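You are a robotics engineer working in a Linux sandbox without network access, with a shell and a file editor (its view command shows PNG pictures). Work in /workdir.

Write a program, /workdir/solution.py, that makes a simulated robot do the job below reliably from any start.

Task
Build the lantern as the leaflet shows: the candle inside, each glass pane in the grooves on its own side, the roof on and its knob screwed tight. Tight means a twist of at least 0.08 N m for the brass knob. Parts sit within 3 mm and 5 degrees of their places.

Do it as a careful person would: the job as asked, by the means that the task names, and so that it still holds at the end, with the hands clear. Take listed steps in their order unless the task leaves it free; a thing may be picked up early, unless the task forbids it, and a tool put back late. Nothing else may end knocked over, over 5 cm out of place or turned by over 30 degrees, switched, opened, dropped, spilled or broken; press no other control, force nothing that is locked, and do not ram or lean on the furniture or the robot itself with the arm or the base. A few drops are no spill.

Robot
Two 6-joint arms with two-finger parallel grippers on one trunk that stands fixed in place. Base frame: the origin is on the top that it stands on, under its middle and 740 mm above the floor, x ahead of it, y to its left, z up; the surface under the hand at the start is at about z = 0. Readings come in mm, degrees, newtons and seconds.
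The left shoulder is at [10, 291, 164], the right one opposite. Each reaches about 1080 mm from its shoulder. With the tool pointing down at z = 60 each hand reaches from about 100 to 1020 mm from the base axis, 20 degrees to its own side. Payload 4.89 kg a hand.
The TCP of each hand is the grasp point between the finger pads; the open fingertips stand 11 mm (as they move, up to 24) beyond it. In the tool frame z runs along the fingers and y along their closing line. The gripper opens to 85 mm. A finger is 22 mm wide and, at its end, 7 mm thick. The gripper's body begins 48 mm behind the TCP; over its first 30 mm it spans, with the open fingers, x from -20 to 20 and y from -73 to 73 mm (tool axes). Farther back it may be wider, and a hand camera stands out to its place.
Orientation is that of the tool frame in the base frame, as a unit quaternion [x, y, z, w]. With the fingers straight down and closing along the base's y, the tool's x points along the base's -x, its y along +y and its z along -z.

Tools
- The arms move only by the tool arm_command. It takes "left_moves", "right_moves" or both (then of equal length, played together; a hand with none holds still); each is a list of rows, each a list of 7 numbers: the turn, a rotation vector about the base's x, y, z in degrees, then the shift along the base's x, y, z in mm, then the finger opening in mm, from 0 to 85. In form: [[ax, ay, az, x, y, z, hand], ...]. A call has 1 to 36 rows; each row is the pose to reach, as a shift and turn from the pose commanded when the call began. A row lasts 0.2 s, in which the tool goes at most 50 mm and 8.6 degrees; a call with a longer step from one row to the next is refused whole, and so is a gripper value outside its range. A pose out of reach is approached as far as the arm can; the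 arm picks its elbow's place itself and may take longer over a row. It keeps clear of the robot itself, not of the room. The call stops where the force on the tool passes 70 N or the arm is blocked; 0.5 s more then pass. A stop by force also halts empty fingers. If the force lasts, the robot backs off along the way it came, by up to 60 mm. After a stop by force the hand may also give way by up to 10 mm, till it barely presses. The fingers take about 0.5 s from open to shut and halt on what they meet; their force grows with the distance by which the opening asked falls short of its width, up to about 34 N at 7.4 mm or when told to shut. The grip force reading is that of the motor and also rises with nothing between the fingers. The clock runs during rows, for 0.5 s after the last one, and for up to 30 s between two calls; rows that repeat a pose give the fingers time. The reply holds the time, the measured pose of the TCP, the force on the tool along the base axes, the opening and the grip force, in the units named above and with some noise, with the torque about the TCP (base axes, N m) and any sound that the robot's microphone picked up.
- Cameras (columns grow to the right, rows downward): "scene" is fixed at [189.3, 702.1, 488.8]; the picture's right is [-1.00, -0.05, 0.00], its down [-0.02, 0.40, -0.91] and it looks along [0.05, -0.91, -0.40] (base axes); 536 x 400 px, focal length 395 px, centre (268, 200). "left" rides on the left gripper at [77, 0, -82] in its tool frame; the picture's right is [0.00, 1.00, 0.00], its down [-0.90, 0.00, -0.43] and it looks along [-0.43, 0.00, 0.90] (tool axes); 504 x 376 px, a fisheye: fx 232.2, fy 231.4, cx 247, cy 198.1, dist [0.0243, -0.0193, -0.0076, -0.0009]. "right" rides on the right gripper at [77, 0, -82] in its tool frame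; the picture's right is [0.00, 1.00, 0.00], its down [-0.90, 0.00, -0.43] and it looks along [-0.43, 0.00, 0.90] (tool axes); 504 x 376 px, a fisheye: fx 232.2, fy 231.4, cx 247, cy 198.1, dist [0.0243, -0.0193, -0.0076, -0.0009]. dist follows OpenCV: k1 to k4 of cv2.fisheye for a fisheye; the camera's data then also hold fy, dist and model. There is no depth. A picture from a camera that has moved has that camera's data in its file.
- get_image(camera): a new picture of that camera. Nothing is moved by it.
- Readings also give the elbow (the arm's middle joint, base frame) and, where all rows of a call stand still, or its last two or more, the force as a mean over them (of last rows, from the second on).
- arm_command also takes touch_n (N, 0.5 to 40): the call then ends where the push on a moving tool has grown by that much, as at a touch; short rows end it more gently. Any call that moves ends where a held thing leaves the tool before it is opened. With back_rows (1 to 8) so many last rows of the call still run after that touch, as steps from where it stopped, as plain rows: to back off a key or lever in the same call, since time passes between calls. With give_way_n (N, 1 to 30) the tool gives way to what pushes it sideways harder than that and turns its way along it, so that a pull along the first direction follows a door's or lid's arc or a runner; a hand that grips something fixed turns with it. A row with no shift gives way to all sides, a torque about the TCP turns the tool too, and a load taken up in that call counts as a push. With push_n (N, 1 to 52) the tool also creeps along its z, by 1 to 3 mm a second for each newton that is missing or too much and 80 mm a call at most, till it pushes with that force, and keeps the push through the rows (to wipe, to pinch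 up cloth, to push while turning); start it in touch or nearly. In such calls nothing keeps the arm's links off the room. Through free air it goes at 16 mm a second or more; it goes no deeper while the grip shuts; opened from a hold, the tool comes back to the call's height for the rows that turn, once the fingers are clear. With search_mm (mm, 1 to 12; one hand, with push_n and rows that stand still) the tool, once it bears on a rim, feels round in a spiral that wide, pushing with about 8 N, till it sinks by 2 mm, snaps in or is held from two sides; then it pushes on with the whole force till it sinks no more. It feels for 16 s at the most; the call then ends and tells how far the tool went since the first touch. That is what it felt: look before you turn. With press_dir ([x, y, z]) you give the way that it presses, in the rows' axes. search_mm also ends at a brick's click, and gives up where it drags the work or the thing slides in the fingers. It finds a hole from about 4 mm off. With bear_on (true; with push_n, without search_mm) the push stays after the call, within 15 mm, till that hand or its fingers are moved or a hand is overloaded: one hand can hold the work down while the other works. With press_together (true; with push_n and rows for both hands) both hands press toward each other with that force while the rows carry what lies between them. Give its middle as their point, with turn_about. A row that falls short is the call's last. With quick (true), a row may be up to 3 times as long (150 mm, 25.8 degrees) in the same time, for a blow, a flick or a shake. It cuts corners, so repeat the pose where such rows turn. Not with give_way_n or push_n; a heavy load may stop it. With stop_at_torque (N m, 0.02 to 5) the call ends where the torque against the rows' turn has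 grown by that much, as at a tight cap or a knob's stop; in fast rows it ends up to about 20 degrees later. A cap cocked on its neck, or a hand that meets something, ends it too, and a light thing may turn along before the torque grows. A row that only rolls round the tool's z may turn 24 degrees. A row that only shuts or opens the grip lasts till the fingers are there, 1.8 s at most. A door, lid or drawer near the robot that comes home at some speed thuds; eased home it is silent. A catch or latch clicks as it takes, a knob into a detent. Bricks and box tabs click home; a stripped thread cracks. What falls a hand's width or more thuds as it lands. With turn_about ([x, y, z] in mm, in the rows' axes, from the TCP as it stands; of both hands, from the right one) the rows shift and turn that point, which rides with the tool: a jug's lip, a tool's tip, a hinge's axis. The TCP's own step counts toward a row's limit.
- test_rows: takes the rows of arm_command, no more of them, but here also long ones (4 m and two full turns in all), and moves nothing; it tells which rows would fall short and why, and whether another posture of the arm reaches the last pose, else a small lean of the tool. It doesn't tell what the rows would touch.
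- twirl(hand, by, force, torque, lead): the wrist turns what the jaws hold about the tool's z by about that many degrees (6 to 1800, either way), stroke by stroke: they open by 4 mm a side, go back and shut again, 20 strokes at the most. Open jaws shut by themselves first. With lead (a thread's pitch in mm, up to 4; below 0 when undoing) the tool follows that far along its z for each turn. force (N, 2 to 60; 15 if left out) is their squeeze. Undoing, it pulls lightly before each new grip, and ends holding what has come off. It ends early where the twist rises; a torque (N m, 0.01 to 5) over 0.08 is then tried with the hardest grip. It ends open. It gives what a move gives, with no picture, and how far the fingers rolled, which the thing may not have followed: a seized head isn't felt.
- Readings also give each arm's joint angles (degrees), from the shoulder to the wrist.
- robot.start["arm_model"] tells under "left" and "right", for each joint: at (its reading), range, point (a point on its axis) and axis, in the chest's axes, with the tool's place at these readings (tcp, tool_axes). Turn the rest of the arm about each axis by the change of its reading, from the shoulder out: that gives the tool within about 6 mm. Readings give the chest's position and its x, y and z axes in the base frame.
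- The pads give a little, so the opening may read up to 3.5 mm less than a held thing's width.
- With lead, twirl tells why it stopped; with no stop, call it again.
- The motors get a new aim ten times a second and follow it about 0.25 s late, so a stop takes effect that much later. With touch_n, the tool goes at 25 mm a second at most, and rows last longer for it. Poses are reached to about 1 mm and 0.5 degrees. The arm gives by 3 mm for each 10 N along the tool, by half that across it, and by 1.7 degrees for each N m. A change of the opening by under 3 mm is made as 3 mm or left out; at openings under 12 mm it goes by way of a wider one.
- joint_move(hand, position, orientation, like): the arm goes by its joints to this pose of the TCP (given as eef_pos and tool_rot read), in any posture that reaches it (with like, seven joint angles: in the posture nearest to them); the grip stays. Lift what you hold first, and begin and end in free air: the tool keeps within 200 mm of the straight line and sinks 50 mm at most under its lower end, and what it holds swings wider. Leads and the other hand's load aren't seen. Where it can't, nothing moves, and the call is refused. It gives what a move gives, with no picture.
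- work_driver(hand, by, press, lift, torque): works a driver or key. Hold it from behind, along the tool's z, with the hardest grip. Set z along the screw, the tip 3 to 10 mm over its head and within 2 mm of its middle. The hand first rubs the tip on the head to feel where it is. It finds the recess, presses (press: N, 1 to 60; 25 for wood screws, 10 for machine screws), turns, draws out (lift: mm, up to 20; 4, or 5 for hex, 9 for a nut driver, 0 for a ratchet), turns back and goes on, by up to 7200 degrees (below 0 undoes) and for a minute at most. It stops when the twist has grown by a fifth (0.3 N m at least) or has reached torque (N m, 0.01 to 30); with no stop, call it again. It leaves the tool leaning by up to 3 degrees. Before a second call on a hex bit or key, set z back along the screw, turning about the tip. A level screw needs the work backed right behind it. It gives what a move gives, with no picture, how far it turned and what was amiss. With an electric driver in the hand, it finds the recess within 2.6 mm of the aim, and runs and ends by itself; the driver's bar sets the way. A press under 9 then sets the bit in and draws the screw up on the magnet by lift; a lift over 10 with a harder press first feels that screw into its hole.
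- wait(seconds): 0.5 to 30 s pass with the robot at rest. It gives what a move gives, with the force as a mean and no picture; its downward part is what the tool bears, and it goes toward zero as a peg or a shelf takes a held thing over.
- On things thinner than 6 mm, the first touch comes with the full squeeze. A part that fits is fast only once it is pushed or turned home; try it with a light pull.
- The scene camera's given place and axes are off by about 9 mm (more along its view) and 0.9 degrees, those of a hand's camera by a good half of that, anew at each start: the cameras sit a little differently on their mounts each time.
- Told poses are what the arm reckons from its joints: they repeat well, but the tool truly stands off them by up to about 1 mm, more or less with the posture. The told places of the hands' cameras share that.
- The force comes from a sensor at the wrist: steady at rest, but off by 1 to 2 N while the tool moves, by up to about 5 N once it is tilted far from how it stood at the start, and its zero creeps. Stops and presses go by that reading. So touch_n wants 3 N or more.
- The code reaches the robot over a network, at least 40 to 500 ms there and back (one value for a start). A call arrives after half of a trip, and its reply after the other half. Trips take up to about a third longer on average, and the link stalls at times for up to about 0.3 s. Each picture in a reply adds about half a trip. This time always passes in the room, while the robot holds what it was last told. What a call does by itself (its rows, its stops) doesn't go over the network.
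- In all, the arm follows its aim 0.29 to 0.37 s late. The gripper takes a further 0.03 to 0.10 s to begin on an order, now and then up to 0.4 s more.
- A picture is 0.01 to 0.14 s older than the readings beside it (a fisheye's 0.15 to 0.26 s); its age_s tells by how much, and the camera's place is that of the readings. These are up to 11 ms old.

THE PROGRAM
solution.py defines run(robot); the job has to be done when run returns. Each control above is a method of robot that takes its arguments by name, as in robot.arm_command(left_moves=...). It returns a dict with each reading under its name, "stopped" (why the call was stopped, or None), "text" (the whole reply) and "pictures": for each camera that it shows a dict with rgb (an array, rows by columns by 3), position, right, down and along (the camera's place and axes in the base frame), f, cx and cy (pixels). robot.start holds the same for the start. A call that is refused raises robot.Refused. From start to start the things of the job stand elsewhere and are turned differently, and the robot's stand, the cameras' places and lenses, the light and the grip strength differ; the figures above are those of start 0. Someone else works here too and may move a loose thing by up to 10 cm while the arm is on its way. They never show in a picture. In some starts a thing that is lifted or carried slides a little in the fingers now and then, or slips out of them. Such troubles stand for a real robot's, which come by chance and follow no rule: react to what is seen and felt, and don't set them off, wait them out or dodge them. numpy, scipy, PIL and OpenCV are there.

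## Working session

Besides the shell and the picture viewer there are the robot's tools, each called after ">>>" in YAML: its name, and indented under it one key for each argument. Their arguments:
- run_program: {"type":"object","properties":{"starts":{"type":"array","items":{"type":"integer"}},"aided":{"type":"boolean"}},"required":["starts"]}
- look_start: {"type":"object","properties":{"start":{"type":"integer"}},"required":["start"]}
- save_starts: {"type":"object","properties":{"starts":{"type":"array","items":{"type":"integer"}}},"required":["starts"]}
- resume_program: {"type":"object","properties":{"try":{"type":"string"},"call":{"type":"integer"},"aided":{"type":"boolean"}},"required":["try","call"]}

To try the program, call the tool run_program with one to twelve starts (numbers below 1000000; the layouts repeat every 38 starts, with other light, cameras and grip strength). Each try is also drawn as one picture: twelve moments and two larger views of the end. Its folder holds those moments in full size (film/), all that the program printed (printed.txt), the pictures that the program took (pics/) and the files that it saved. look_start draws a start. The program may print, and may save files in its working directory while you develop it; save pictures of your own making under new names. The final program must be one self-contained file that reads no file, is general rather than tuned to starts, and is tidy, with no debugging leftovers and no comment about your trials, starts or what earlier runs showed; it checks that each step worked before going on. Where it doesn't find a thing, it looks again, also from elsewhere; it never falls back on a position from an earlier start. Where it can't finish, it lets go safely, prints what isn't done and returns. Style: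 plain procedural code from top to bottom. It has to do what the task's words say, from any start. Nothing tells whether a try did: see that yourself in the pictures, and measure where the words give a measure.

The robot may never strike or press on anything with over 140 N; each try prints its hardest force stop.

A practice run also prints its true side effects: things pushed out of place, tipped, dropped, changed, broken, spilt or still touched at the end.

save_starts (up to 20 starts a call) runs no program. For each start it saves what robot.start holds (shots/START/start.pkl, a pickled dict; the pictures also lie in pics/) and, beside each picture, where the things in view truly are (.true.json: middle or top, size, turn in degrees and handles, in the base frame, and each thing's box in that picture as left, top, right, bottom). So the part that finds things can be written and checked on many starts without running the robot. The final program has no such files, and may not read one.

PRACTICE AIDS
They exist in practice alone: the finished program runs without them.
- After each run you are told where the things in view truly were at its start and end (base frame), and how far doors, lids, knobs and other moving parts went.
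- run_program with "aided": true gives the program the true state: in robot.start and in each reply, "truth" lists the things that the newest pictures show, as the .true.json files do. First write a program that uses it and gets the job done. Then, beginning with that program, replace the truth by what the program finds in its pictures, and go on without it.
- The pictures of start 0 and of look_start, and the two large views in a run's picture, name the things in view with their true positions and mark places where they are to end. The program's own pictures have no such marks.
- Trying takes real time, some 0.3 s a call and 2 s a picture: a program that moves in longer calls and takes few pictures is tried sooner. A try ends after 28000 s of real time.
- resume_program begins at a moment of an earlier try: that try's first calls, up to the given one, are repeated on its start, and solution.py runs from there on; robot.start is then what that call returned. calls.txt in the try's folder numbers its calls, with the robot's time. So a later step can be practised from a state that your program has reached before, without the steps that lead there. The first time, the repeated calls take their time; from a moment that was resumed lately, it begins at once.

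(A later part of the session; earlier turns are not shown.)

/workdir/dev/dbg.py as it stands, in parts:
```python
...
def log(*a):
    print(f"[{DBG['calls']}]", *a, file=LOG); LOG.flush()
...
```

```bash
cd /workdir && cat > dev/sum.sh <<'E'
#!/bin/bash
# short summary of runs: sum.sh 018 [pattern]
for d in /workdir/runs/$1_start*; do echo "== $(basename $d)"; grep -E "${2:-STOP|EXTRA|PRINT|ODD|END|Error|missing \[.+\]}" $d/log.txt | cut -c1-${3:-200} | head -${4:-14}; done
E
chmod +x dev/sum.sh; dev/sum.sh 018; for s in 10 53 54; do echo $s; grep peck runs/018_start$s/log.txt | cut -c1-100; done
```

```text
== 018_start10
[62] PRINT candle: the candle is not where it was
[591] EXTRA twirl {'fingers rolled': 900.0, 'strokes': 6}
[605] EXTRA twirl {'fingers rolled': 900.0, 'strokes': 6}
[613] STOP twirl the twist at the wrist rose to the torque asked for
[613] EXTRA twirl {'fingers rolled': 351.0, 'strokes': 4}
[616] END ok 1009.2 cpu 68
== 018_start50
[362] PRINT red: the red does not go in
[383] missing ['red']
[513] PRINT red: the red does not go in
[534] missing ['red']
[663] PRINT red: the red does not go in
[684] missing ['red']
[799] PRINT red: the red does not go in
[820] missing ['red']
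[960] PRINT red: the red does not go in
[960] END crash Traceback (most recent call last):
    try: _run(Counted(robot)); log('END ok', state['reply']['time_s'], f"cpu {time.process_time():.0f}")
== 018_start51
[250] PRINT post 4: the post 4 is not between the fingers
[477] PRINT yellow: the yellow does not go in
[498] missing ['yellow']
[622] PRINT yellow: the yellow does not go in
[643] missing ['yellow']
[771] PRINT yellow: the yellow does not go in
[792]   ODD {'name': 'glass pane', 'centre': [202.0, 0.0, 270.0], 'size': [82.0, 3.0, 108.0], 'yaw': -180.0, 'tilt': 7, 'foot_top_z': [212.0, 329.0]}
[792]   ODD {'name': 'glass pane', 'centre': [332.0, -281.0, 251.0], 'size': [82.0, 3.0, 108.0], 'yaw': -180.0, 'tilt': 7, 'foot_top_z': [192.0, 309.0]}
[792]   ODD {'name': 'glass pane', 'centre': [463.0, -251.0, 290.0], 'size': [82.0, 3.0, 108.0], 'yaw': -180.0, 'tilt': 7, 'foot_top_z': [232.0, 349.0]}
[792]   ODD {'name': 'glass pane', 'centre': [332.0, -60.0, 290.0], 'size': [82.0, 3.0, 108.0], 'yaw': -180.0, 'tilt': 7, 'foot_top_z': [232.0, 349.0]}
[792]   ODD {'name': 'glass pane', 'centre': [442.0, 150.0, 290.0], 'size': [82.0, 3.0, 108.0], 'yaw': -180.0, 'tilt': 7, 'foot_top_z': [231.0, 349.0]}
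[792] missing ['yellow']
[907] PRINT yellow: the yellow does not go in
[928]   ODD {'name': 'glass pane', 'centre': [202.0, 1.0, 263.0], 'size': [82.0, 3.0, 108.0], 'yaw': 180.0, 'tilt': 7, 'foot_top_z': [204.0, 321.0]}
== 018_start52
[317] PRINT green: the green is not where it was
[380] PRINT blue: the blue is not where it was
[537] PRINT blue: the blue does not go in
[558] missing ['blue']
[695] PRINT blue: the blue does not go in
[716] missing ['blue']
[782] PRINT blue: the base is not where it was
[803]   ODD {'name': 'glass pane', 'centre': [210.0, -1.0, 264.0], 'size': [82.0, 3.0, 108.0], 'yaw': -180.0, 'tilt': 13, 'foot_top_z': [202.0, 326.0]}
[803]   ODD {'name': 'glass pane', 'centre': [340.0, -280.0, 244.0], 'size': [82.0, 3.0, 108.0], 'yaw': -180.0, 'tilt': 13, 'foot_top_z': [182.0, 305.0]}
[803]   ODD {'name': 'glass pane', 'centre': [470.0, -250.0, 284.0], 'size': [82.0, 3.0, 108.0], 'yaw': -180.0, 'tilt': 13, 'foot_top_z': [222.0, 345.0]}
[803]   ODD {'name': 'glass pane', 'centre': [340.0, -60.0, 284.0], 'size': [82.0, 3.0, 108.0], 'yaw': -180.0, 'tilt': 13, 'foot_top_z': [222.0, 345.0]}
[803]   ODD {'name': 'glass pane', 'centre': [449.0, 150.0, 284.0], 'size': [82.0, 3.0, 108.0], 'yaw': -180.0, 'tilt': 13, 'foot_top_z': [222.0, 346.0]}
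[803] missing ['blue']
[812] PRINT blue: the right arm stopped: fell short
== 018_start53
[301] EXTRA arm_command {'heard': 'thud'}
[345] PRINT yellow: the base is not where it was
[366] missing ['yellow']
[532] EXTRA twirl {'fingers rolled': 900.0, 'strokes': 6}
[541] EXTRA twirl {'fingers rolled': 900.0, 'strokes': 6}
[550] STOP twirl the twist at the wrist rose to the torque asked for
[550] EXTRA twirl {'fingers rolled': 323.0, 'strokes': 4}
[553] END ok 1177.1 cpu 62
== 018_start54
[158] PRINT post 3: cannot tell where a post's grooves are
[216] PRINT post 4: the post 4 is not where it was
[463] EXTRA arm_command {'heard': 'thud'}
[479] STOP twirl the jaws are shut, and hold nothing
[479] EXTRA twirl {'fingers rolled': 0.0, 'strokes': 0}
[493] STOP twirl the jaws are shut, and hold nothing
[493] EXTRA twirl {'fingers rolled': 0.0, 'strokes': 0}
[501] STOP twirl the jaws are shut, and hold nothing
[501] EXTRA twirl {'fingers rolled': 0.0, 'strokes': 0}
[515] STOP twirl the jaws are shut, and hold nothing
[515] EXTRA twirl {'fingers rolled': 0.0, 'strokes': 0}
[529] STOP twirl the jaws are shut, and hold nothing
[529] EXTRA twirl {'fingers rolled': 0.0, 'strokes': 0}
[543] STOP twirl the jaws are shut, and hold nothing
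10
[108]   peck candle off [-0.07 -0.23 11.01] rot [-0.13  0.11 -0.11] -> above 0.2 r t193.6 p[261.6, 1
[142]   peck post 1 off [-0.11 -0.09 21.62] rot [-0.22  0.18  0.16] -> above 0.2 r t238.4 p[314.4, 3
[176]   peck post 2 off [-0.06 -0.34 21.49] rot [ 0.03 -0.11  0.1 ] -> above 0.1 r t282.6 p[226.4, 5
[206]   peck post 3 off [ 0.02  0.22 21.29] rot [ 0.06  0.37 -0.08] -> above 0.4 r t321.6 p[298.6, -
[236]   peck post 4 off [-0.16  0.12 21.77] rot [-0.05  0.01  0.03] -> above 0.3 r t363.4 p[209.1, -
[271]   peck red off [  0.26  -0.35 115.41] rot [ 0.06 -0.01 -0.08] -> above 112.2 r t406.8 p[306.3,
[280]   peck red off [  0.34   0.91 115.41] rot [ 0.05  0.15 -0.08] -> above 112.2 r t417.3 p[305.2,
[289]   peck red off [  1.     0.63 116.31] rot [ 0.05  0.15 -0.08] -> above 112.2 r t428.0 p[305.1,
[292]   peck red off [  0.69  -0.45 116.11] rot [ 0.05  0.15 -0.08] -> above 112.3 r t432.2 p[306.4,
[298]   peck red off [  0.06  -0.53 115.71] rot [ 0.1  -0.33 -0.08] -> above 112.0 r t439.5 p[306.3,
[302]   peck red off [ -0.57  -0.43 116.02] rot [-0.45  0.26  0.41] -> above 20.9 r t448.9 p[305.3, 
[306]   peck red off [ -0.51   0.41 116.61] rot [ 0.49 -0.2  -0.17] -> above 24.9 r t460.2 p[305.7, 
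[318]   peck red off [ -0.44   0.19 116.14] rot [-0.44  0.07  0.21] -> above 112.2 r t475.6 p[303.7,
[327]   peck red off [ -0.34   2.11 115.53] rot [ 0.04  0.13 -0.27] -> above 111.9 r t486.3 p[304.1,
[332]   peck red off [  1.22   1.01 116.03] rot [0.03 0.29 0.21] -> above 112.3 r t492.6 p[304.2, -4
[341]   peck red off [  1.74  -0.11 115.63] rot [0.03 0.29 0.21] -> above 112.4 r t503.1 p[305.0, -4
[351]   peck red off [  0.62  -1.09 115.83] rot [-0.24 -0.23 -0.27] -> above 0.1 r t520.6 p[305.5, -
[380]   peck yellow off [ -0.02   0.01 115.38] rot [0.04 0.11 0.27] -> above 0.1 r t563.3 p[269.1, 4
[415]   peck green off [ -0.6    0.15 115.89] rot [ 0.23  0.02 -0.25] -> above -0.1 r t612.3 p[217.2
[450]   peck blue off [  0.33   0.12 115.61] rot [-0.34 -0.09 -0.1 ] -> above 0.0 r t660.9 p[252.4, 
[478]   peck roof off [ 0.09 -0.03 12.77] rot [ 0.12  0.23 -0.04] -> above -0.6 r t697.2 p[260.9, 1.
[513]   peck knob off [0.21 0.28 8.68] rot [-0.02 -0.01  0.09] -> above 2.9 r t740.1 p[261.7, 2.3, 2
[522]   peck knob off [-1.24  0.89  9.08] rot [-0.02 -0.01  0.09] -> above 3.0 r t750.8 p[260.9, 3.3
[527]   peck knob off [0.18 0.92 8.88] rot [-0.02 -0.01  0.09] -> above 2.8 r t757.4 p[262.0, 2.5, 2
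[530]   peck knob off [0.9  0.09 9.38] rot [-0.02 -0.01  0.09] -> above 2.8 r t761.6 p[261.7, 1.3, 2
[539]   peck knob off [ 0.28 -0.57  8.88] rot [-0.02 -0.01  0.09] -> above 2.8 r t772.3 p[260.8, 1.4
[548]   peck knob off [-0.74 -0.92  9.38] rot [-0.04 -0.03 -0.48] -> above 3.0 r t783.1 p[259.8, 1.5
[555]   peck knob off [-1.03 -0.12  9.28] rot [-0.02 -0.01  0.09] -> above 3.1 r t791.9 p[260.2, 2.3
[567]   peck knob off [ 0.33 -0.13  9.14] rot [-0.   -0.02  0.13] -> above 2.7 r t805.3 p[261.4, 1.7
[576]   peck knob off [-1.56  1.01  8.94] rot [-0.   -0.02  0.13] -> above 3.1 r t815.9 p[260.7, 3.7
[579]   peck knob off [0.22 2.01 8.24] rot [-0.   -0.02  0.13] -> above -1.7 r t821.3 p[262.9, 3.1, 
53
[86]   peck candle off [ 0.02 -0.44 10.85] rot [-0.23  0.1   0.17] -> above 0.3 l t194.2 p[317.5, -1
[120]   peck post 1 off [ 0.23 -0.37 21.61] rot [-0.05  0.06 -0.15] -> above -0.4 l t254.3 p[350.8, 
[148]   peck post 2 off [ 0.   0.2 22.1] rot [-0.07  0.1  -0.19] -> above 0.9 l t305.9 p[263.8, -48.
[182]   peck post 3 off [ 0.38 -0.66 21.42] rot [-0.33  0.07  0.05] -> above -0.3 l t364.4 p[371.5, 
[217]   peck post 4 off [ 0.32 -0.13 22.46] rot [-0.09  0.19 -0.15] -> above 17.6 l t424.8 p[283.1, 
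[226]   peck post 4 off [ 1.75  0.32 21.46] rot [-0.09  0.19  0.43] -> above 15.2 l t439.8 p[283.8, 
[235]   peck post 4 off [ 0.69 -1.1  22.26] rot [-0.08  0.08 -0.15] -> above -0.4 l t457.0 p[282.2, 
[270]   peck red off [ -0.26  -0.42 115.76] rot [-0.14 -0.18  0.08] -> above -0.0 l t524.6 p[362.6, 
[299]   peck yellow off [ -0.24   0.07 116.  ] rot [-0.19 -0.07 -0.17] -> above 11.7 l t578.3 p[330.
[308]   peck yellow off [  0.57   1.03 118.72] rot [-0.1   0.17 -0.19] -> above 99.5 l t596.2 p[331.
[315]   peck yellow off [  0.52   0.29 115.52] rot [-0.09  0.17  0.28] -> above 99.3 l t608.8 p[331.
[319]   peck yellow off [  0.48  -0.52 115.8 ] rot [ 0.18 -0.26  0.05] -> above 99.2 l t616.9 p[330.
[328]   peck yellow off [ -0.31  -1.11 116.3 ] rot [ 0.18 -0.26  0.05] -> above 99.2 l t632.5 p[329.
[337]   peck yellow off [ -1.23   0.23 116.02] rot [-0.22  0.27 -0.06] -> above 105.0 l t647.9 p[330
[341]   peck yellow off [ -0.54   0.22 115.91] rot [ 0.04 -0.04  0.05] -> above 104.8 l t655.5 p[330
[383]   peck yellow off [  0.5   -0.13 115.66] rot [ 0.12 -0.   -0.13] -> above -2.6 l t734.2 p[287.
[414]   peck green off [  0.    -0.01 116.04] rot [0.09 0.02 0.1 ] -> above -0.4 l t791.9 p[235.9, 2
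[450]   peck blue off [ -0.04   0.44 115.96] rot [-0.18  0.13 -0.16] -> above -0.1 l t857.0 p[275.9,
[485]   peck roof off [ 0.14 -0.46 12.95] rot [ 0.11  0.13 -0.05] -> above -1.8 l t917.6 p[278.3, -2
[521]   peck knob off [0.44 0.17 8.18] rot [ 0.   -0.   -0.06] -> above -0.2 r t982.7 p[281.2, -1.2,
54
[84]   peck candle off [ 0.17 -0.38 11.37] rot [ 0.15 -0.14  0.02] -> above -0.0 r t181.0 p[221.3, -
[118]   peck post 1 off [ 0.5   0.3  21.84] rot [-0.18 -0.24 -0.16] -> above 1.1 r t238.3 p[214.4, 9
[146]   peck post 2 off [-0.1   0.1  22.48] rot [0.09 0.12 0.12] -> above -0.6 r t286.9 p[284.8, -48
[204]   peck post 3 off [ 0.16 -0.15 22.35] rot [-0.17 -0.17  0.23] -> above -0.6 r t396.6 p[227.5, 
[269]   peck post 4 off [-0.17 -0.25 22.23] rot [-0.09  0.31 -0.27] -> above 1.9 r t512.3 p[158.6, -
[298]   peck red off [ -0.1   -0.01 115.65] rot [ 0.    0.08 -0.01] -> above -0.5 r t566.5 p[257.2, 
[328]   peck yellow off [  0.28   0.04 115.88] rot [0.04 0.22 0.12] -> above -4.8 r t622.4 p[250.1, 
[363]   peck green off [ -0.42  -0.41 116.29] rot [-0.03 -0.29  0.06] -> above -0.7 r t684.7 p[188.1
[394]   peck blue off [  0.03   0.29 116.2 ] rot [0.1  0.22 0.37] -> above -4.8 r t741.9 p[193.6, -9
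[428]   peck roof off [ 0.08 -0.6  12.78] rot [-0.05 -0.36  0.17] -> above -1.3 r t796.4 p[221.4, -5
[462]   peck knob off [-0.47 -0.1   8.37] rot [-0.34  0.43 -0.22] -> above 1.3 r t850.3 p[222.8, -54
```

```bash
cd /workdir; ls dev; wc -l dev/*.py
```

```text
base.py
build.sh
cal0.py
cal1.py
cal2.py
cal3.py
col.py
core.py
dbg.py
e1.py
e2.py
e3.py
e4.py
e5.py
e6.py
e7.py
e8.py
ed.py
feas.py
find.py
fit.py
geo.py
geo2.py
job.py
lib.py
mont.py
plan.py
prep.py
sum.sh
survey.py
t.py
tfind.py
view.py
    45 dev/base.py
    80 dev/cal0.py
    15 dev/cal1.py
    26 dev/cal2.py
    28 dev/cal3.py
    45 dev/col.py
   310 dev/core.py
    83 dev/dbg.py
    56 dev/e1.py
    78 dev/e2.py
    55 dev/e3.py
    23 dev/e4.py
    26 dev/e5.py
    26 dev/e6.py
    31 dev/e7.py
    23 dev/e8.py
    12 dev/ed.py
    60 dev/feas.py
    83 dev/find.py
   162 dev/fit.py
    26 dev/geo.py
    22 dev/geo2.py
   305 dev/job.py
    45 dev/lib.py
    11 dev/mont.py
   154 dev/plan.py
    12 dev/prep.py
   105 dev/survey.py
    10 dev/t.py
    21 dev/tfind.py
    18 dev/view.py
  1996 total
```

```bash
cd /workdir; cat dev/core.py dev/plan.py
```

```text
import cv2
import numpy as np
from scipy.optimize import least_squares
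from scipy.spatial.transform import Rotation

HANDS = ("left", "right")
SIDE = {"left": 1, "right": -1}
OTHER = {"left": "right", "right": "left"}
DOWN = np.diag([-1.0, 1.0, -1.0])
UP = np.array([0.0, 0.0, 1.0])
CAMERA_AT = np.array([77.0, 0.0, -82.0])

PANES = ("red", "yellow", "green", "blue")
POSTS = ("post 1", "post 2", "post 3", "post 4")
PARTS = ("candle", *POSTS, *PANES, "roof", "knob")
COLOURS = (*PANES, "white", "dark", "copper", "wood")

state = {}


class Trouble(Exception):
    """A step did not work out."""


# ---------------------------------------------------------------- geometry

def vec(*values):
    return np.array(values, float)


def at_height(point, z):
    return vec(point[0], point[1], z)


def wrap(angle, period=360.0):
    return (angle + period / 2) % period - period / 2


def turn(rotvec):
    return Rotation.from_rotvec(rotvec, degrees=True).as_matrix()


def turn_of(matrix):
    return Rotation.from_matrix(matrix).as_rotvec(degrees=True)


def spin(yaw):
    return turn([0.0, 0.0, yaw])


def heading(direction):
    return float(np.degrees(np.arctan2(direction[1], direction[0])))


def frame(position, axes=None):
    pose = np.eye(4)
    pose[:3, 3] = position
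    if axes is not None:
        pose[:3, :3] = axes
    return pose


def standing(position, yaw=0.0):
    return frame(position, spin(yaw))


def pointing_down(position, yaw):
    return frame(position, spin(yaw) @ DOWN)


def shifted(pose, shift):
    return frame(pose[:3, 3] + shift, pose[:3, :3])


def raised(pose, z):
    """The pose, lifted to the height z if it is below it."""
    return shifted(pose, UP * max(0.0, z - pose[2, 3]))


def apply(pose, points):
    return np.asarray(points, float) @ pose[:3, :3].T + pose[:3, 3]


def ring(radius, z, count=8, first=0.0):
    angles = np.radians(first + 360 * np.arange(count) / count)
    return np.stack([radius * np.cos(angles), radius * np.sin(angles), np.full(count, float(z))], 1)


def lattice(xs, ys, zs):
    return np.array([(x, y, z) for x in xs for y in ys for z in zs], float)


def yaw_of(pose):
    return heading(pose[:3, 0])


def lean_of(pose):
    return float(np.degrees(np.arccos(min(1.0, abs(pose[2, 2])))))


SOCKETS = [standing(spin(yaw) @ vec(-45, -45, 4), yaw) for yaw in (0, 90, 180, 270)]


def gap_between(a, b):
    return np.linalg.norm(a[:3, 3] - b[:3, 3]), np.linalg.norm(turn_of(a[:3, :3] @ b[:3, :3].T))


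# ---------------------------------------------------------------- moving the arms

def order(method, **arguments):
    reply = getattr(state["robot"], method)(**arguments)
    state["reply"] = reply
    return reply


def reading(hand, name):
    return np.array(state["reply"][hand + "_" + name], float)


def tool_pose(hand):
    return frame(reading(hand, "eef_pos"), Rotation.from_quat(reading(hand, "tool_rot")).as_matrix())


def row_to(aim, pose, gap):
    rotation = turn_of(pose[:3, :3] @ aim[:3, :3].T)
    return [float(v) for v in (*rotation, *(pose[:3, 3] - aim[:3, 3]), gap)]


def steps_between(a, b, step, swing=8.0):
    rotation = turn_of(b[:3, :3] @ a[:3, :3].T)
    shift = b[:3, 3] - a[:3, 3]
    count = max(1, int(np.ceil(max(np.linalg.norm(shift) / step, np.linalg.norm(rotation) / swing))))
    return [frame(a[:3, 3] + shift * k / count, turn(rotation * k / count) @ a[:3, :3])
            for k in range(1, count + 1)]


def move(hand, *poses, gap=None, step=40.0, rest=1, **options):
    """Take the tool through the poses in straight lines; returns why it stopped, or None."""
    arm = state[hand]
    arm["gap"] = arm["gap"] if gap is None else gap
    path = [arm["aim"]]
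    for pose in poses or [arm["aim"]]:
        path += steps_between(path[-1], pose, step)
    path = path[1:] + [path[-1]] * rest
    for first in range(0, len(path), 36):
        part = path[first:first + 36]
        rows = [row_to(arm["aim"], pose, arm["gap"]) for pose in part]
        reply = order("arm_command", **{hand + "_moves": rows}, **options)
        off, twist = gap_between(tool_pose(hand), part[-1])
        short = off > 6 or twist > 3
        if reply["stopped"] or short or "push_n" in options or "give_way_n" in options:
            arm["aim"] = tool_pose(hand)
            return reply["stopped"] or ("fell short" if short and not options else None)
        arm["aim"] = part[-1]
    return None


def go(hand, *poses, **options):
    reason = move(hand, *poses, **options)
    if reason:
        raise Trouble(f"the {hand} arm stopped: {reason}")


# ---------------------------------------------------------------- cameras

def corrected(picture, fix):
    """The camera of a picture with the found errors of its mount and lens taken out."""
    u, _, v = np.linalg.svd(np.stack([picture["right"], picture["down"], picture["along"]], 1))
    told = frame(picture["position"], u @ v)
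    zoom = 1 + fix[6] / 100
    return {"rgb": picture["rgb"], "told": told, "picture": picture,
            "pose": told @ frame(fix[:3], turn(fix[3:6])),
            "focal": vec(picture["f"], picture["fy"]) * zoom,
            "centre": vec(picture["cx"], picture["cy"]) + fix[7:9],
            "dist": np.asarray(picture["dist"], float) + [fix[9] / 100, 0, 0, 0]}


def project(view, points):
    local = (np.asarray(points, float) - view["pose"][:3, 3]) @ view["pose"][:3, :3]
    radius = np.hypot(local[..., 0], local[..., 1]) + 1e-9
    angle = np.arctan2(radius, local[..., 2])
    bent = angle * np.polyval([*view["dist"][::-1], 1], np.minimum(angle, 1.35) ** 2)
    return view["centre"] + view["focal"] * local[..., :2] * (bent / radius)[..., None]


def rays(view, pixels):
    flat = (np.asarray(pixels, float) - view["centre"]) / view["focal"]
    bent = np.linalg.norm(flat, axis=-1) + 1e-9
    angle = bent
    for _ in range(5):
        angle = bent / np.polyval([*view["dist"][::-1], 1], np.minimum(angle, 1.35) ** 2)
    local = np.concatenate([flat * (np.sin(angle) / bent)[..., None], np.cos(angle)[..., None]], -1)
    return local @ view["pose"][:3, :3].T


def on_level(view, pixels, z):
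    origin, way = view["pose"][:3, 3], rays(view, pixels)
    return origin + way * ((z - origin[2]) / np.minimum(way[..., 2], -1e-3))[..., None]


def sample(image, pixels, smooth=cv2.INTER_LINEAR):
    pixels = np.asarray(pixels, np.float32)
    return cv2.remap(image, pixels[..., 0], pixels[..., 1], smooth)


def level_grid(centre, half, pitch, z):
    xs, ys = (middle + np.arange(-reach, reach + pitch / 2, pitch) for middle, reach in zip(centre, half * np.ones(2)))
    return np.stack(np.broadcast_arrays(xs[None, :], ys[:, None], float(z)), -1)


def unhidden(view, points, screens=()):
    """Which points lie in the picture, clear of the hand's own fingers and of the given blocks."""
    pixels = project(view, points)
    height, width = view["rgb"].shape[:2]
    inside = (np.abs(pixels - [width / 2, height / 2]) < [width / 2 - 4, height / 2 - 4]).all(-1)
    inside &= np.linalg.norm(pixels - [width / 2, height / 2], axis=-1) < 0.48 * width
    to_tool = np.linalg.inv(view["tool"])
    eye, local = apply(to_tool, view["pose"][:3, 3]), apply(to_tool, points)
    tips = 26 - 13 * (view["gap"] / 85) ** 2
    for x in (12.0, 0.0, -12.0):
        share = (eye[0] - x) / np.maximum(eye[0] - local[..., 0], 1e-6)
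        cut = eye + (local - eye) * share[..., None]
        fingers = (np.abs(cut[..., 1]) > view["gap"] / 2 - 1) & (np.abs(cut[..., 1]) < 75) & (cut[..., 2] < tips)
        inside &= ~((share < 1) & (fingers | (cut[..., 2] < -40)))
    for pose, (x, y, low, high) in screens:
        eye = (view["pose"][:3, 3] - pose[:3, 3]) @ pose[:3, :3]
        way = (points - view["pose"][:3, 3]) @ pose[:3, :3] + 1e-9
        near, far = (vec(-x, -y, low) + 0.5 - eye) / way, (vec(x, y, high) - 0.5 - eye) / way
        enter, leave = np.minimum(near, far).max(-1), np.maximum(near, far).min(-1)
        inside &= ~((enter < np.minimum(leave, 1)) & (leave > 0))
    return inside


def look(hand):
    order("wait", seconds=0.5)
    picture = state["robot"].get_image(camera=hand)["pictures"][hand]
    view = corrected(picture, state[hand]["fix"])
    view["tool"] = view["told"] @ state[hand]["mount"]
    view["gap"] = float(reading(hand, "finger_gap"))
    held = state[hand]["held"]
    view["load"] = {held["name"]: view["tool"] @ np.linalg.inv(held["grip"])} if held else {}
    return view


def table_grain(view, grid):
    """The table's fine markings as seen from above, and where they can be trusted."""
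    rgb = view["rgb"].astype(np.float32)
    woody = ((rgb[..., 0] > 60) & (rgb[..., 0] > 1.2 * rgb[..., 2])).astype(np.uint8)
    woody = cv2.erode(cv2.morphologyEx(woody, cv2.MORPH_CLOSE, np.ones((5, 5))), np.ones((5, 5)))
    pixels = project(view, grid)
    grain = sample(np.log(rgb.mean(2) + 8), pixels, cv2.INTER_CUBIC)
    offset = grid - view["pose"][:3, 3]
    steep = np.hypot(offset[..., 0], offset[..., 1]) < -1.15 * offset[..., 2]
    usable = sample(woody, pixels, cv2.INTER_NEAREST) * steep
    return cv2.GaussianBlur(grain, (0, 0), 1) - cv2.GaussianBlur(grain, (0, 0), 4), usable


def match_grain(first, second, grid, reach):
    """Pairs of table points at which two top views show the same marking."""
    half = 14
    rim = half + reach + 1
    usable = np.zeros_like(first[1])
    usable[rim:-rim, rim:-rim] = cv2.erode(first[1] & second[1], np.ones((33, 33)))[rim:-rim, rim:-rim]
    corners = cv2.goodFeaturesToTrack(first[0], 250, 0.003, 14, mask=usable, blockSize=9)
    pairs = []
    for x, y in [] if corners is None else corners[:, 0].astype(int):
        window = second[0][y - rim + 1:y + rim, x - rim + 1:x + rim]
        score = cv2.matchTemplate(window, first[0][y - half:y + half + 1, x - half:x + half + 1], cv2.TM_CCOEFF_NORMED)
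        _, best, _, (i, j) = cv2.minMaxLoc(score)
        if best < 0.7 or min(i, j) == 0 or max(i, j) == 2 * reach:
            continue
        s = score[j - 1:j + 2, i - 1:i + 2]
        skew = (s[2, 2] + s[0, 0] - s[2, 0] - s[0, 2]) / 4
        curve = np.array([[s[1, 0] + s[1, 2] - 2 * best, skew], [skew, s[0, 1] + s[2, 1] - 2 * best]])
        if np.linalg.eigvalsh(curve)[1] < -0.03:
            slide = vec(i, j) - reach - np.linalg.solve(curve, [(s[1, 2] - s[1, 0]) / 2, (s[2, 1] - s[0, 1]) / 2])
            pairs.append([grid[y, x], grid[y, x] + vec(*slide, 0)])
    return np.array(pairs).reshape(-1, 2, 3)


def calibrate(views):
    """Errors of a hand camera's mount and lens, from views of the table that have to agree."""
    spread = vec(3, 3, 6, 0.6, 0.6, 0.6, 3, 3, 3, 3, 0.15, 0.15)
    grid = level_grid(np.mean([view["tool"][:3, 3] for view in views], 0), 330, 1.0, 0)

    def adjusted(fix):
        result = [corrected(view["picture"], fix) for view in views]
        for new, view in zip(result, views):
            pivot = view["tool"][:3, 3]
            new["pose"] = frame(pivot, turn([fix[10], fix[11], 0])) @ frame(-pivot) @ new["pose"]
        return result

    def misfit(fix):
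        cameras = adjusted(fix)
        apart = np.concatenate([(on_level(cameras[i], a, 0) - on_level(cameras[j], b, 0))[:, :2].ravel()
                                for i, j, a, b in links])
        return np.r_[np.sign(apart) * np.sqrt(np.log1p((apart / scatter) ** 2)), 3 * fix / spread]

    fix = np.zeros(12)
    for reach, scatter in ((20, 2.0), (4, 0.6), (2, 0.3)):
        cameras = adjusted(fix)
        grains = [table_grain(camera, grid) for camera in cameras]
        links = []
        for j in range(len(views)):
            for i in range(j):
                pairs = match_grain(grains[i], grains[j], grid, reach)
                links.append((i, j, project(cameras[i], pairs[:, 0]), project(cameras[j], pairs[:, 1])))
        solved = least_squares(misfit, fix, x_scale=spread, max_nfev=25)
        fix = solved.x
    return fix, int((np.abs(solved.fun[:-12]) < 1).sum() // 2)

# ---------------------------------------------------------------- keeping clear

BLOCKS = {"base": [(60, 60, 0, 22)], "candle": [(17, 17, 0, 33)], "knob": [(12, 12, 0, 26)],
          "roof": [(60, 60, 0, 14), (35, 35, 0, 26), (13, 13, 0, 64)], "post": [(8, 8, 0, 130)],
          "pane": [(41, 2, 0, 108)], "rack": [(32, 32, 0, 22)], "tray": [(57, 30, 0, 20)],
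          "leaflet": [(210, 165, -130, 0)]}
STAND = [(frame([0, 0, 0]), (48, 48, 0, 60)), (frame([0, 0, 0]), (76, 27, 60, 112)),
         (frame([0, 0, 100], turn([0, -15, 0])), (22, 15, 0, 800))]


def kind(name):
    return "pane" if name in PANES else name.split()[0]


def arm_points(hand, poses):
    """Shoulder, elbow, wrist points and sideways direction for tool poses, and how far inside its range the arm is."""
    side, shoulder = SIDE[hand], state[hand]["shoulder"]
    along = poses[:, :3, 2]
    wrist = poses[:, :3, 3] - 242 * along
    offset = wrist - shoulder
    radius = np.hypot(offset[:, 0], offset[:, 1])
    azimuth = np.arctan2(offset[:, 1], offset[:, 0]) + side * np.arcsin(np.minimum(1, 134 / radius))
    ahead = np.stack([np.cos(azimuth), np.sin(azimuth), 0 * azimuth], 1)
    inward = side * np.cross(ahead, UP)
    link = side * np.cross(inward, along)
    bent = np.linalg.norm(link, axis=1)
    link /= bent[:, None] + 1e-9
    forearm = wrist - 100 * link - 134 * inward
    span = np.linalg.norm(forearm - shoulder, axis=1)
    rise = np.arctan2(forearm[:, 2] - shoulder[2], ((forearm - shoulder) * ahead).sum(1))
    rise += np.arccos(np.clip((span ** 2 + 425 ** 2 - 392 ** 2) / (850 * span), -1, 1))
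    elbow = shoulder + 425 * (np.cos(rise)[:, None] * ahead + np.sin(rise)[:, None] * UP)
    roll = np.degrees(np.arccos(np.clip(-(poses[:, :3, 0] * link).sum(1), -1, 1)))
    slack = np.min([radius - 155, 812 - span, span - 150, 3 * (171 - roll), 200 * (bent - 0.3),
                    3 * (110 - np.degrees(np.abs(azimuth)))], 0)
    return shoulder + 0 * elbow, elbow, forearm, wrist, inward, slack


def beads(a, b, radius, count):
    """Spheres (x, y, z, radius) strung from a to b."""
    centres = np.stack([a + (b - a) * t for t in np.linspace(0, 1, count)], -2)
    return np.concatenate([centres, np.full(centres.shape[:-1] + (1,), float(radius))], -1)


def hand_spheres(gap):
    tips = 24 - 13 * (gap / 85) ** 2
    spheres = [(0, 0, -122, 40), (0, 0, -160, 42), (0, 0, -200, 42), (80, 0, -88, 27), (52, 0, -120, 20), (0, 0, -70, 22)]
    for side in (-1, 1):
        spheres += [(x, side * (gap / 2 + 5), z, 6) for x in (-5, 5) for z in (tips - 6, tips - 18)]
        spheres += [(0, side * (gap / 2 + 12), -18, 14), (0, side * (gap / 4 + 33), -45, 19), (0, side * 45, -72, 22),
                    (0, side * 22, -85, 24)]
    return np.array(spheres, float)


def arm_spheres(hand, poses, gap, load=()):
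    """Spheres around the shoulder, the rest of the arm and the hand with its load, and the arm's slack."""
    shoulder, elbow, forearm, wrist, inward, slack = arm_points(hand, poses)
    upper = np.concatenate([beads(shoulder - 120 * UP, shoulder, 68, 4),
                            beads(shoulder + 55 * inward, shoulder + 165 * inward, 62, 4),
                            beads(shoulder + 138 * inward, elbow + 138 * inward, 54, 9)], 1)
    lower = np.concatenate([beads(elbow + 20 * inward, elbow + 150 * inward, 58, 3), beads(elbow, forearm, 46, 9),
                            beads(forearm, forearm + 134 * inward, 46, 4), beads(forearm + 134 * inward, wrist, 46, 3)], 1)
    local = np.concatenate([hand_spheres(gap), np.reshape(load, (-1, 4))])
    tool = np.repeat(local[None], len(poses), 0)
    tool[..., :3] = np.einsum("nij,kj->nki", poses[:, :3, :3], local[:, :3]) + poses[:, None, :3, 3]
    return upper, lower, tool, slack


def blocks(things, without=()):
    return [(pose, size) for name, pose in things.items() if name not in without for size in BLOCKS[kind(name)]]


def from_blocks(spheres, listed):
    """Least distance of each row of spheres from the blocks."""
    least = np.full(spheres.shape[:-1], np.inf)
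    for pose, (x, y, low, high) in listed:
        local = (spheres[..., :3] - pose[:3, 3]) @ pose[:3, :3] - [0, 0, (low + high) / 2]
        least = np.minimum(least, np.linalg.norm(np.maximum(np.abs(local) - [x, y, (high - low) / 2], 0), axis=-1))
    return (least - spheres[..., 3]).min(-1)


def from_spheres(a, b):
    apart = np.linalg.norm(a[:, :, None, :3] - b[:, None, :, :3], axis=-1)
    return (apart - a[:, :, None, 3] - b[:, None, :, 3]).min((1, 2))


def clearance(hand, poses, gap, without=(), load=()):
    """How much room is left at each pose; below zero it is out of reach or touches something."""
    upper, lower, tool, slack = arm_spheres(hand, np.array(poses), gap, load)
    neighbour = np.concatenate(arm_spheres(OTHER[hand], parked(OTHER[hand])[None], 85)[:3], 1)
    arm = np.concatenate([upper[:, 4:], lower], 1)
    return np.min([slack, from_blocks(arm, blocks(state["things"]) + STAND) - 4,
                   from_blocks(tool, blocks(state["things"], without) + STAND),
                   from_spheres(tool, upper) - 18, from_spheres(np.concatenate([arm, tool], 1), neighbour) - 20], 0)


def corners_of(listed):
    return np.concatenate([apply(pose, lattice([-x, x], [-y, y], [low, high])) for pose, (x, y, low, high) in listed])


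def load_spheres(name, grip):
    corners = corners_of(blocks({name: np.linalg.inv(grip)}))
    return np.c_[corners, np.full(len(corners), 5.0)]


def travel_height(pose, load=()):
    """Height of the tool at which the fingers and their load pass over all the parts."""
    hang = max([26.0] + [-(pose[:3, :3] @ sphere[:3])[2] for sphere in load])
    return corners_of(blocks(state["things"], ["leaflet"]) + STAND[:2])[:, 2].max() + 28 + hang


def swing(start, goal, vias, extra):
    """Poses along straight legs, the tool turning about the vertical the short way plus extra degrees."""
    angle = wrap(heading(goal[:3, 1]) - heading(start[:3, 1])) + extra
    rest = turn_of(spin(-angle) @ goal[:3, :3] @ start[:3, :3].T)
    corners = np.array([start[:3, 3], *vias, goal[:3, 3]])
    marks = np.r_[0, np.cumsum(np.linalg.norm(np.diff(corners, axis=0), axis=1) + 1e-6)]
    count = 1 + int(max(marks[-1] / 38, (abs(angle) + np.linalg.norm(rest)) / 7.5))
    return [frame([np.interp(t * marks[-1], marks, corners[:, k]) for k in range(3)],
                  spin(angle * t) @ turn(rest * t) @ start[:3, :3]) for t in np.linspace(0, 1, count + 1)]


def travel(hand, goal, gap=None):
    """Go up, over everything and down to the goal by the route that leaves most room."""
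    arm = state[hand]
    if np.linalg.norm((goal - arm["aim"])[:2, 3]) < 6 and gap_between(goal, arm["aim"])[1] < 5:
        return go(hand, goal, gap=gap)
    load = load_spheres(arm["held"]["name"], arm["held"]["grip"]) if arm["held"] else ()
    level = max(travel_height(arm["aim"], load), travel_height(goal, load))
    routes = []
    for height in (level, level + 70, level + 150):
        for vias in ([], [(320, 0)], [(280, 120 * SIDE[hand])], [(330, -150 * SIDE[hand])], [(430, 150 * SIDE[hand])]):
            for extra in (0, 360, -360):
                path = swing(raised(arm["aim"], height), raised(goal, height), [at_height(v, height) for v in vias], extra)
                room = clearance(hand, path, max(arm["gap"], gap or 0), load=load)
                routes.append((min(room.min(), 15) - 0.05 * len(path) - 0.01 * (height - level), room.min(), path))
        if max(route[1] for route in routes) > 8:
            break
    _, room, path = max(routes, key=lambda route: route[0])
    if room < -6:
        raise Trouble(f"no free way for the {hand} arm")
    go(hand, path[0], rest=0)
    go(hand, *path[1:], goal, gap=gap)


def parked(hand):
    return pointing_down([190, 170 * SIDE[hand], 640], 0)


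def make_way_for(hand):
    other = OTHER[hand]
    if gap_between(state[other]["aim"], parked(other))[0] > 10:
        travel(other, parked(other))
```

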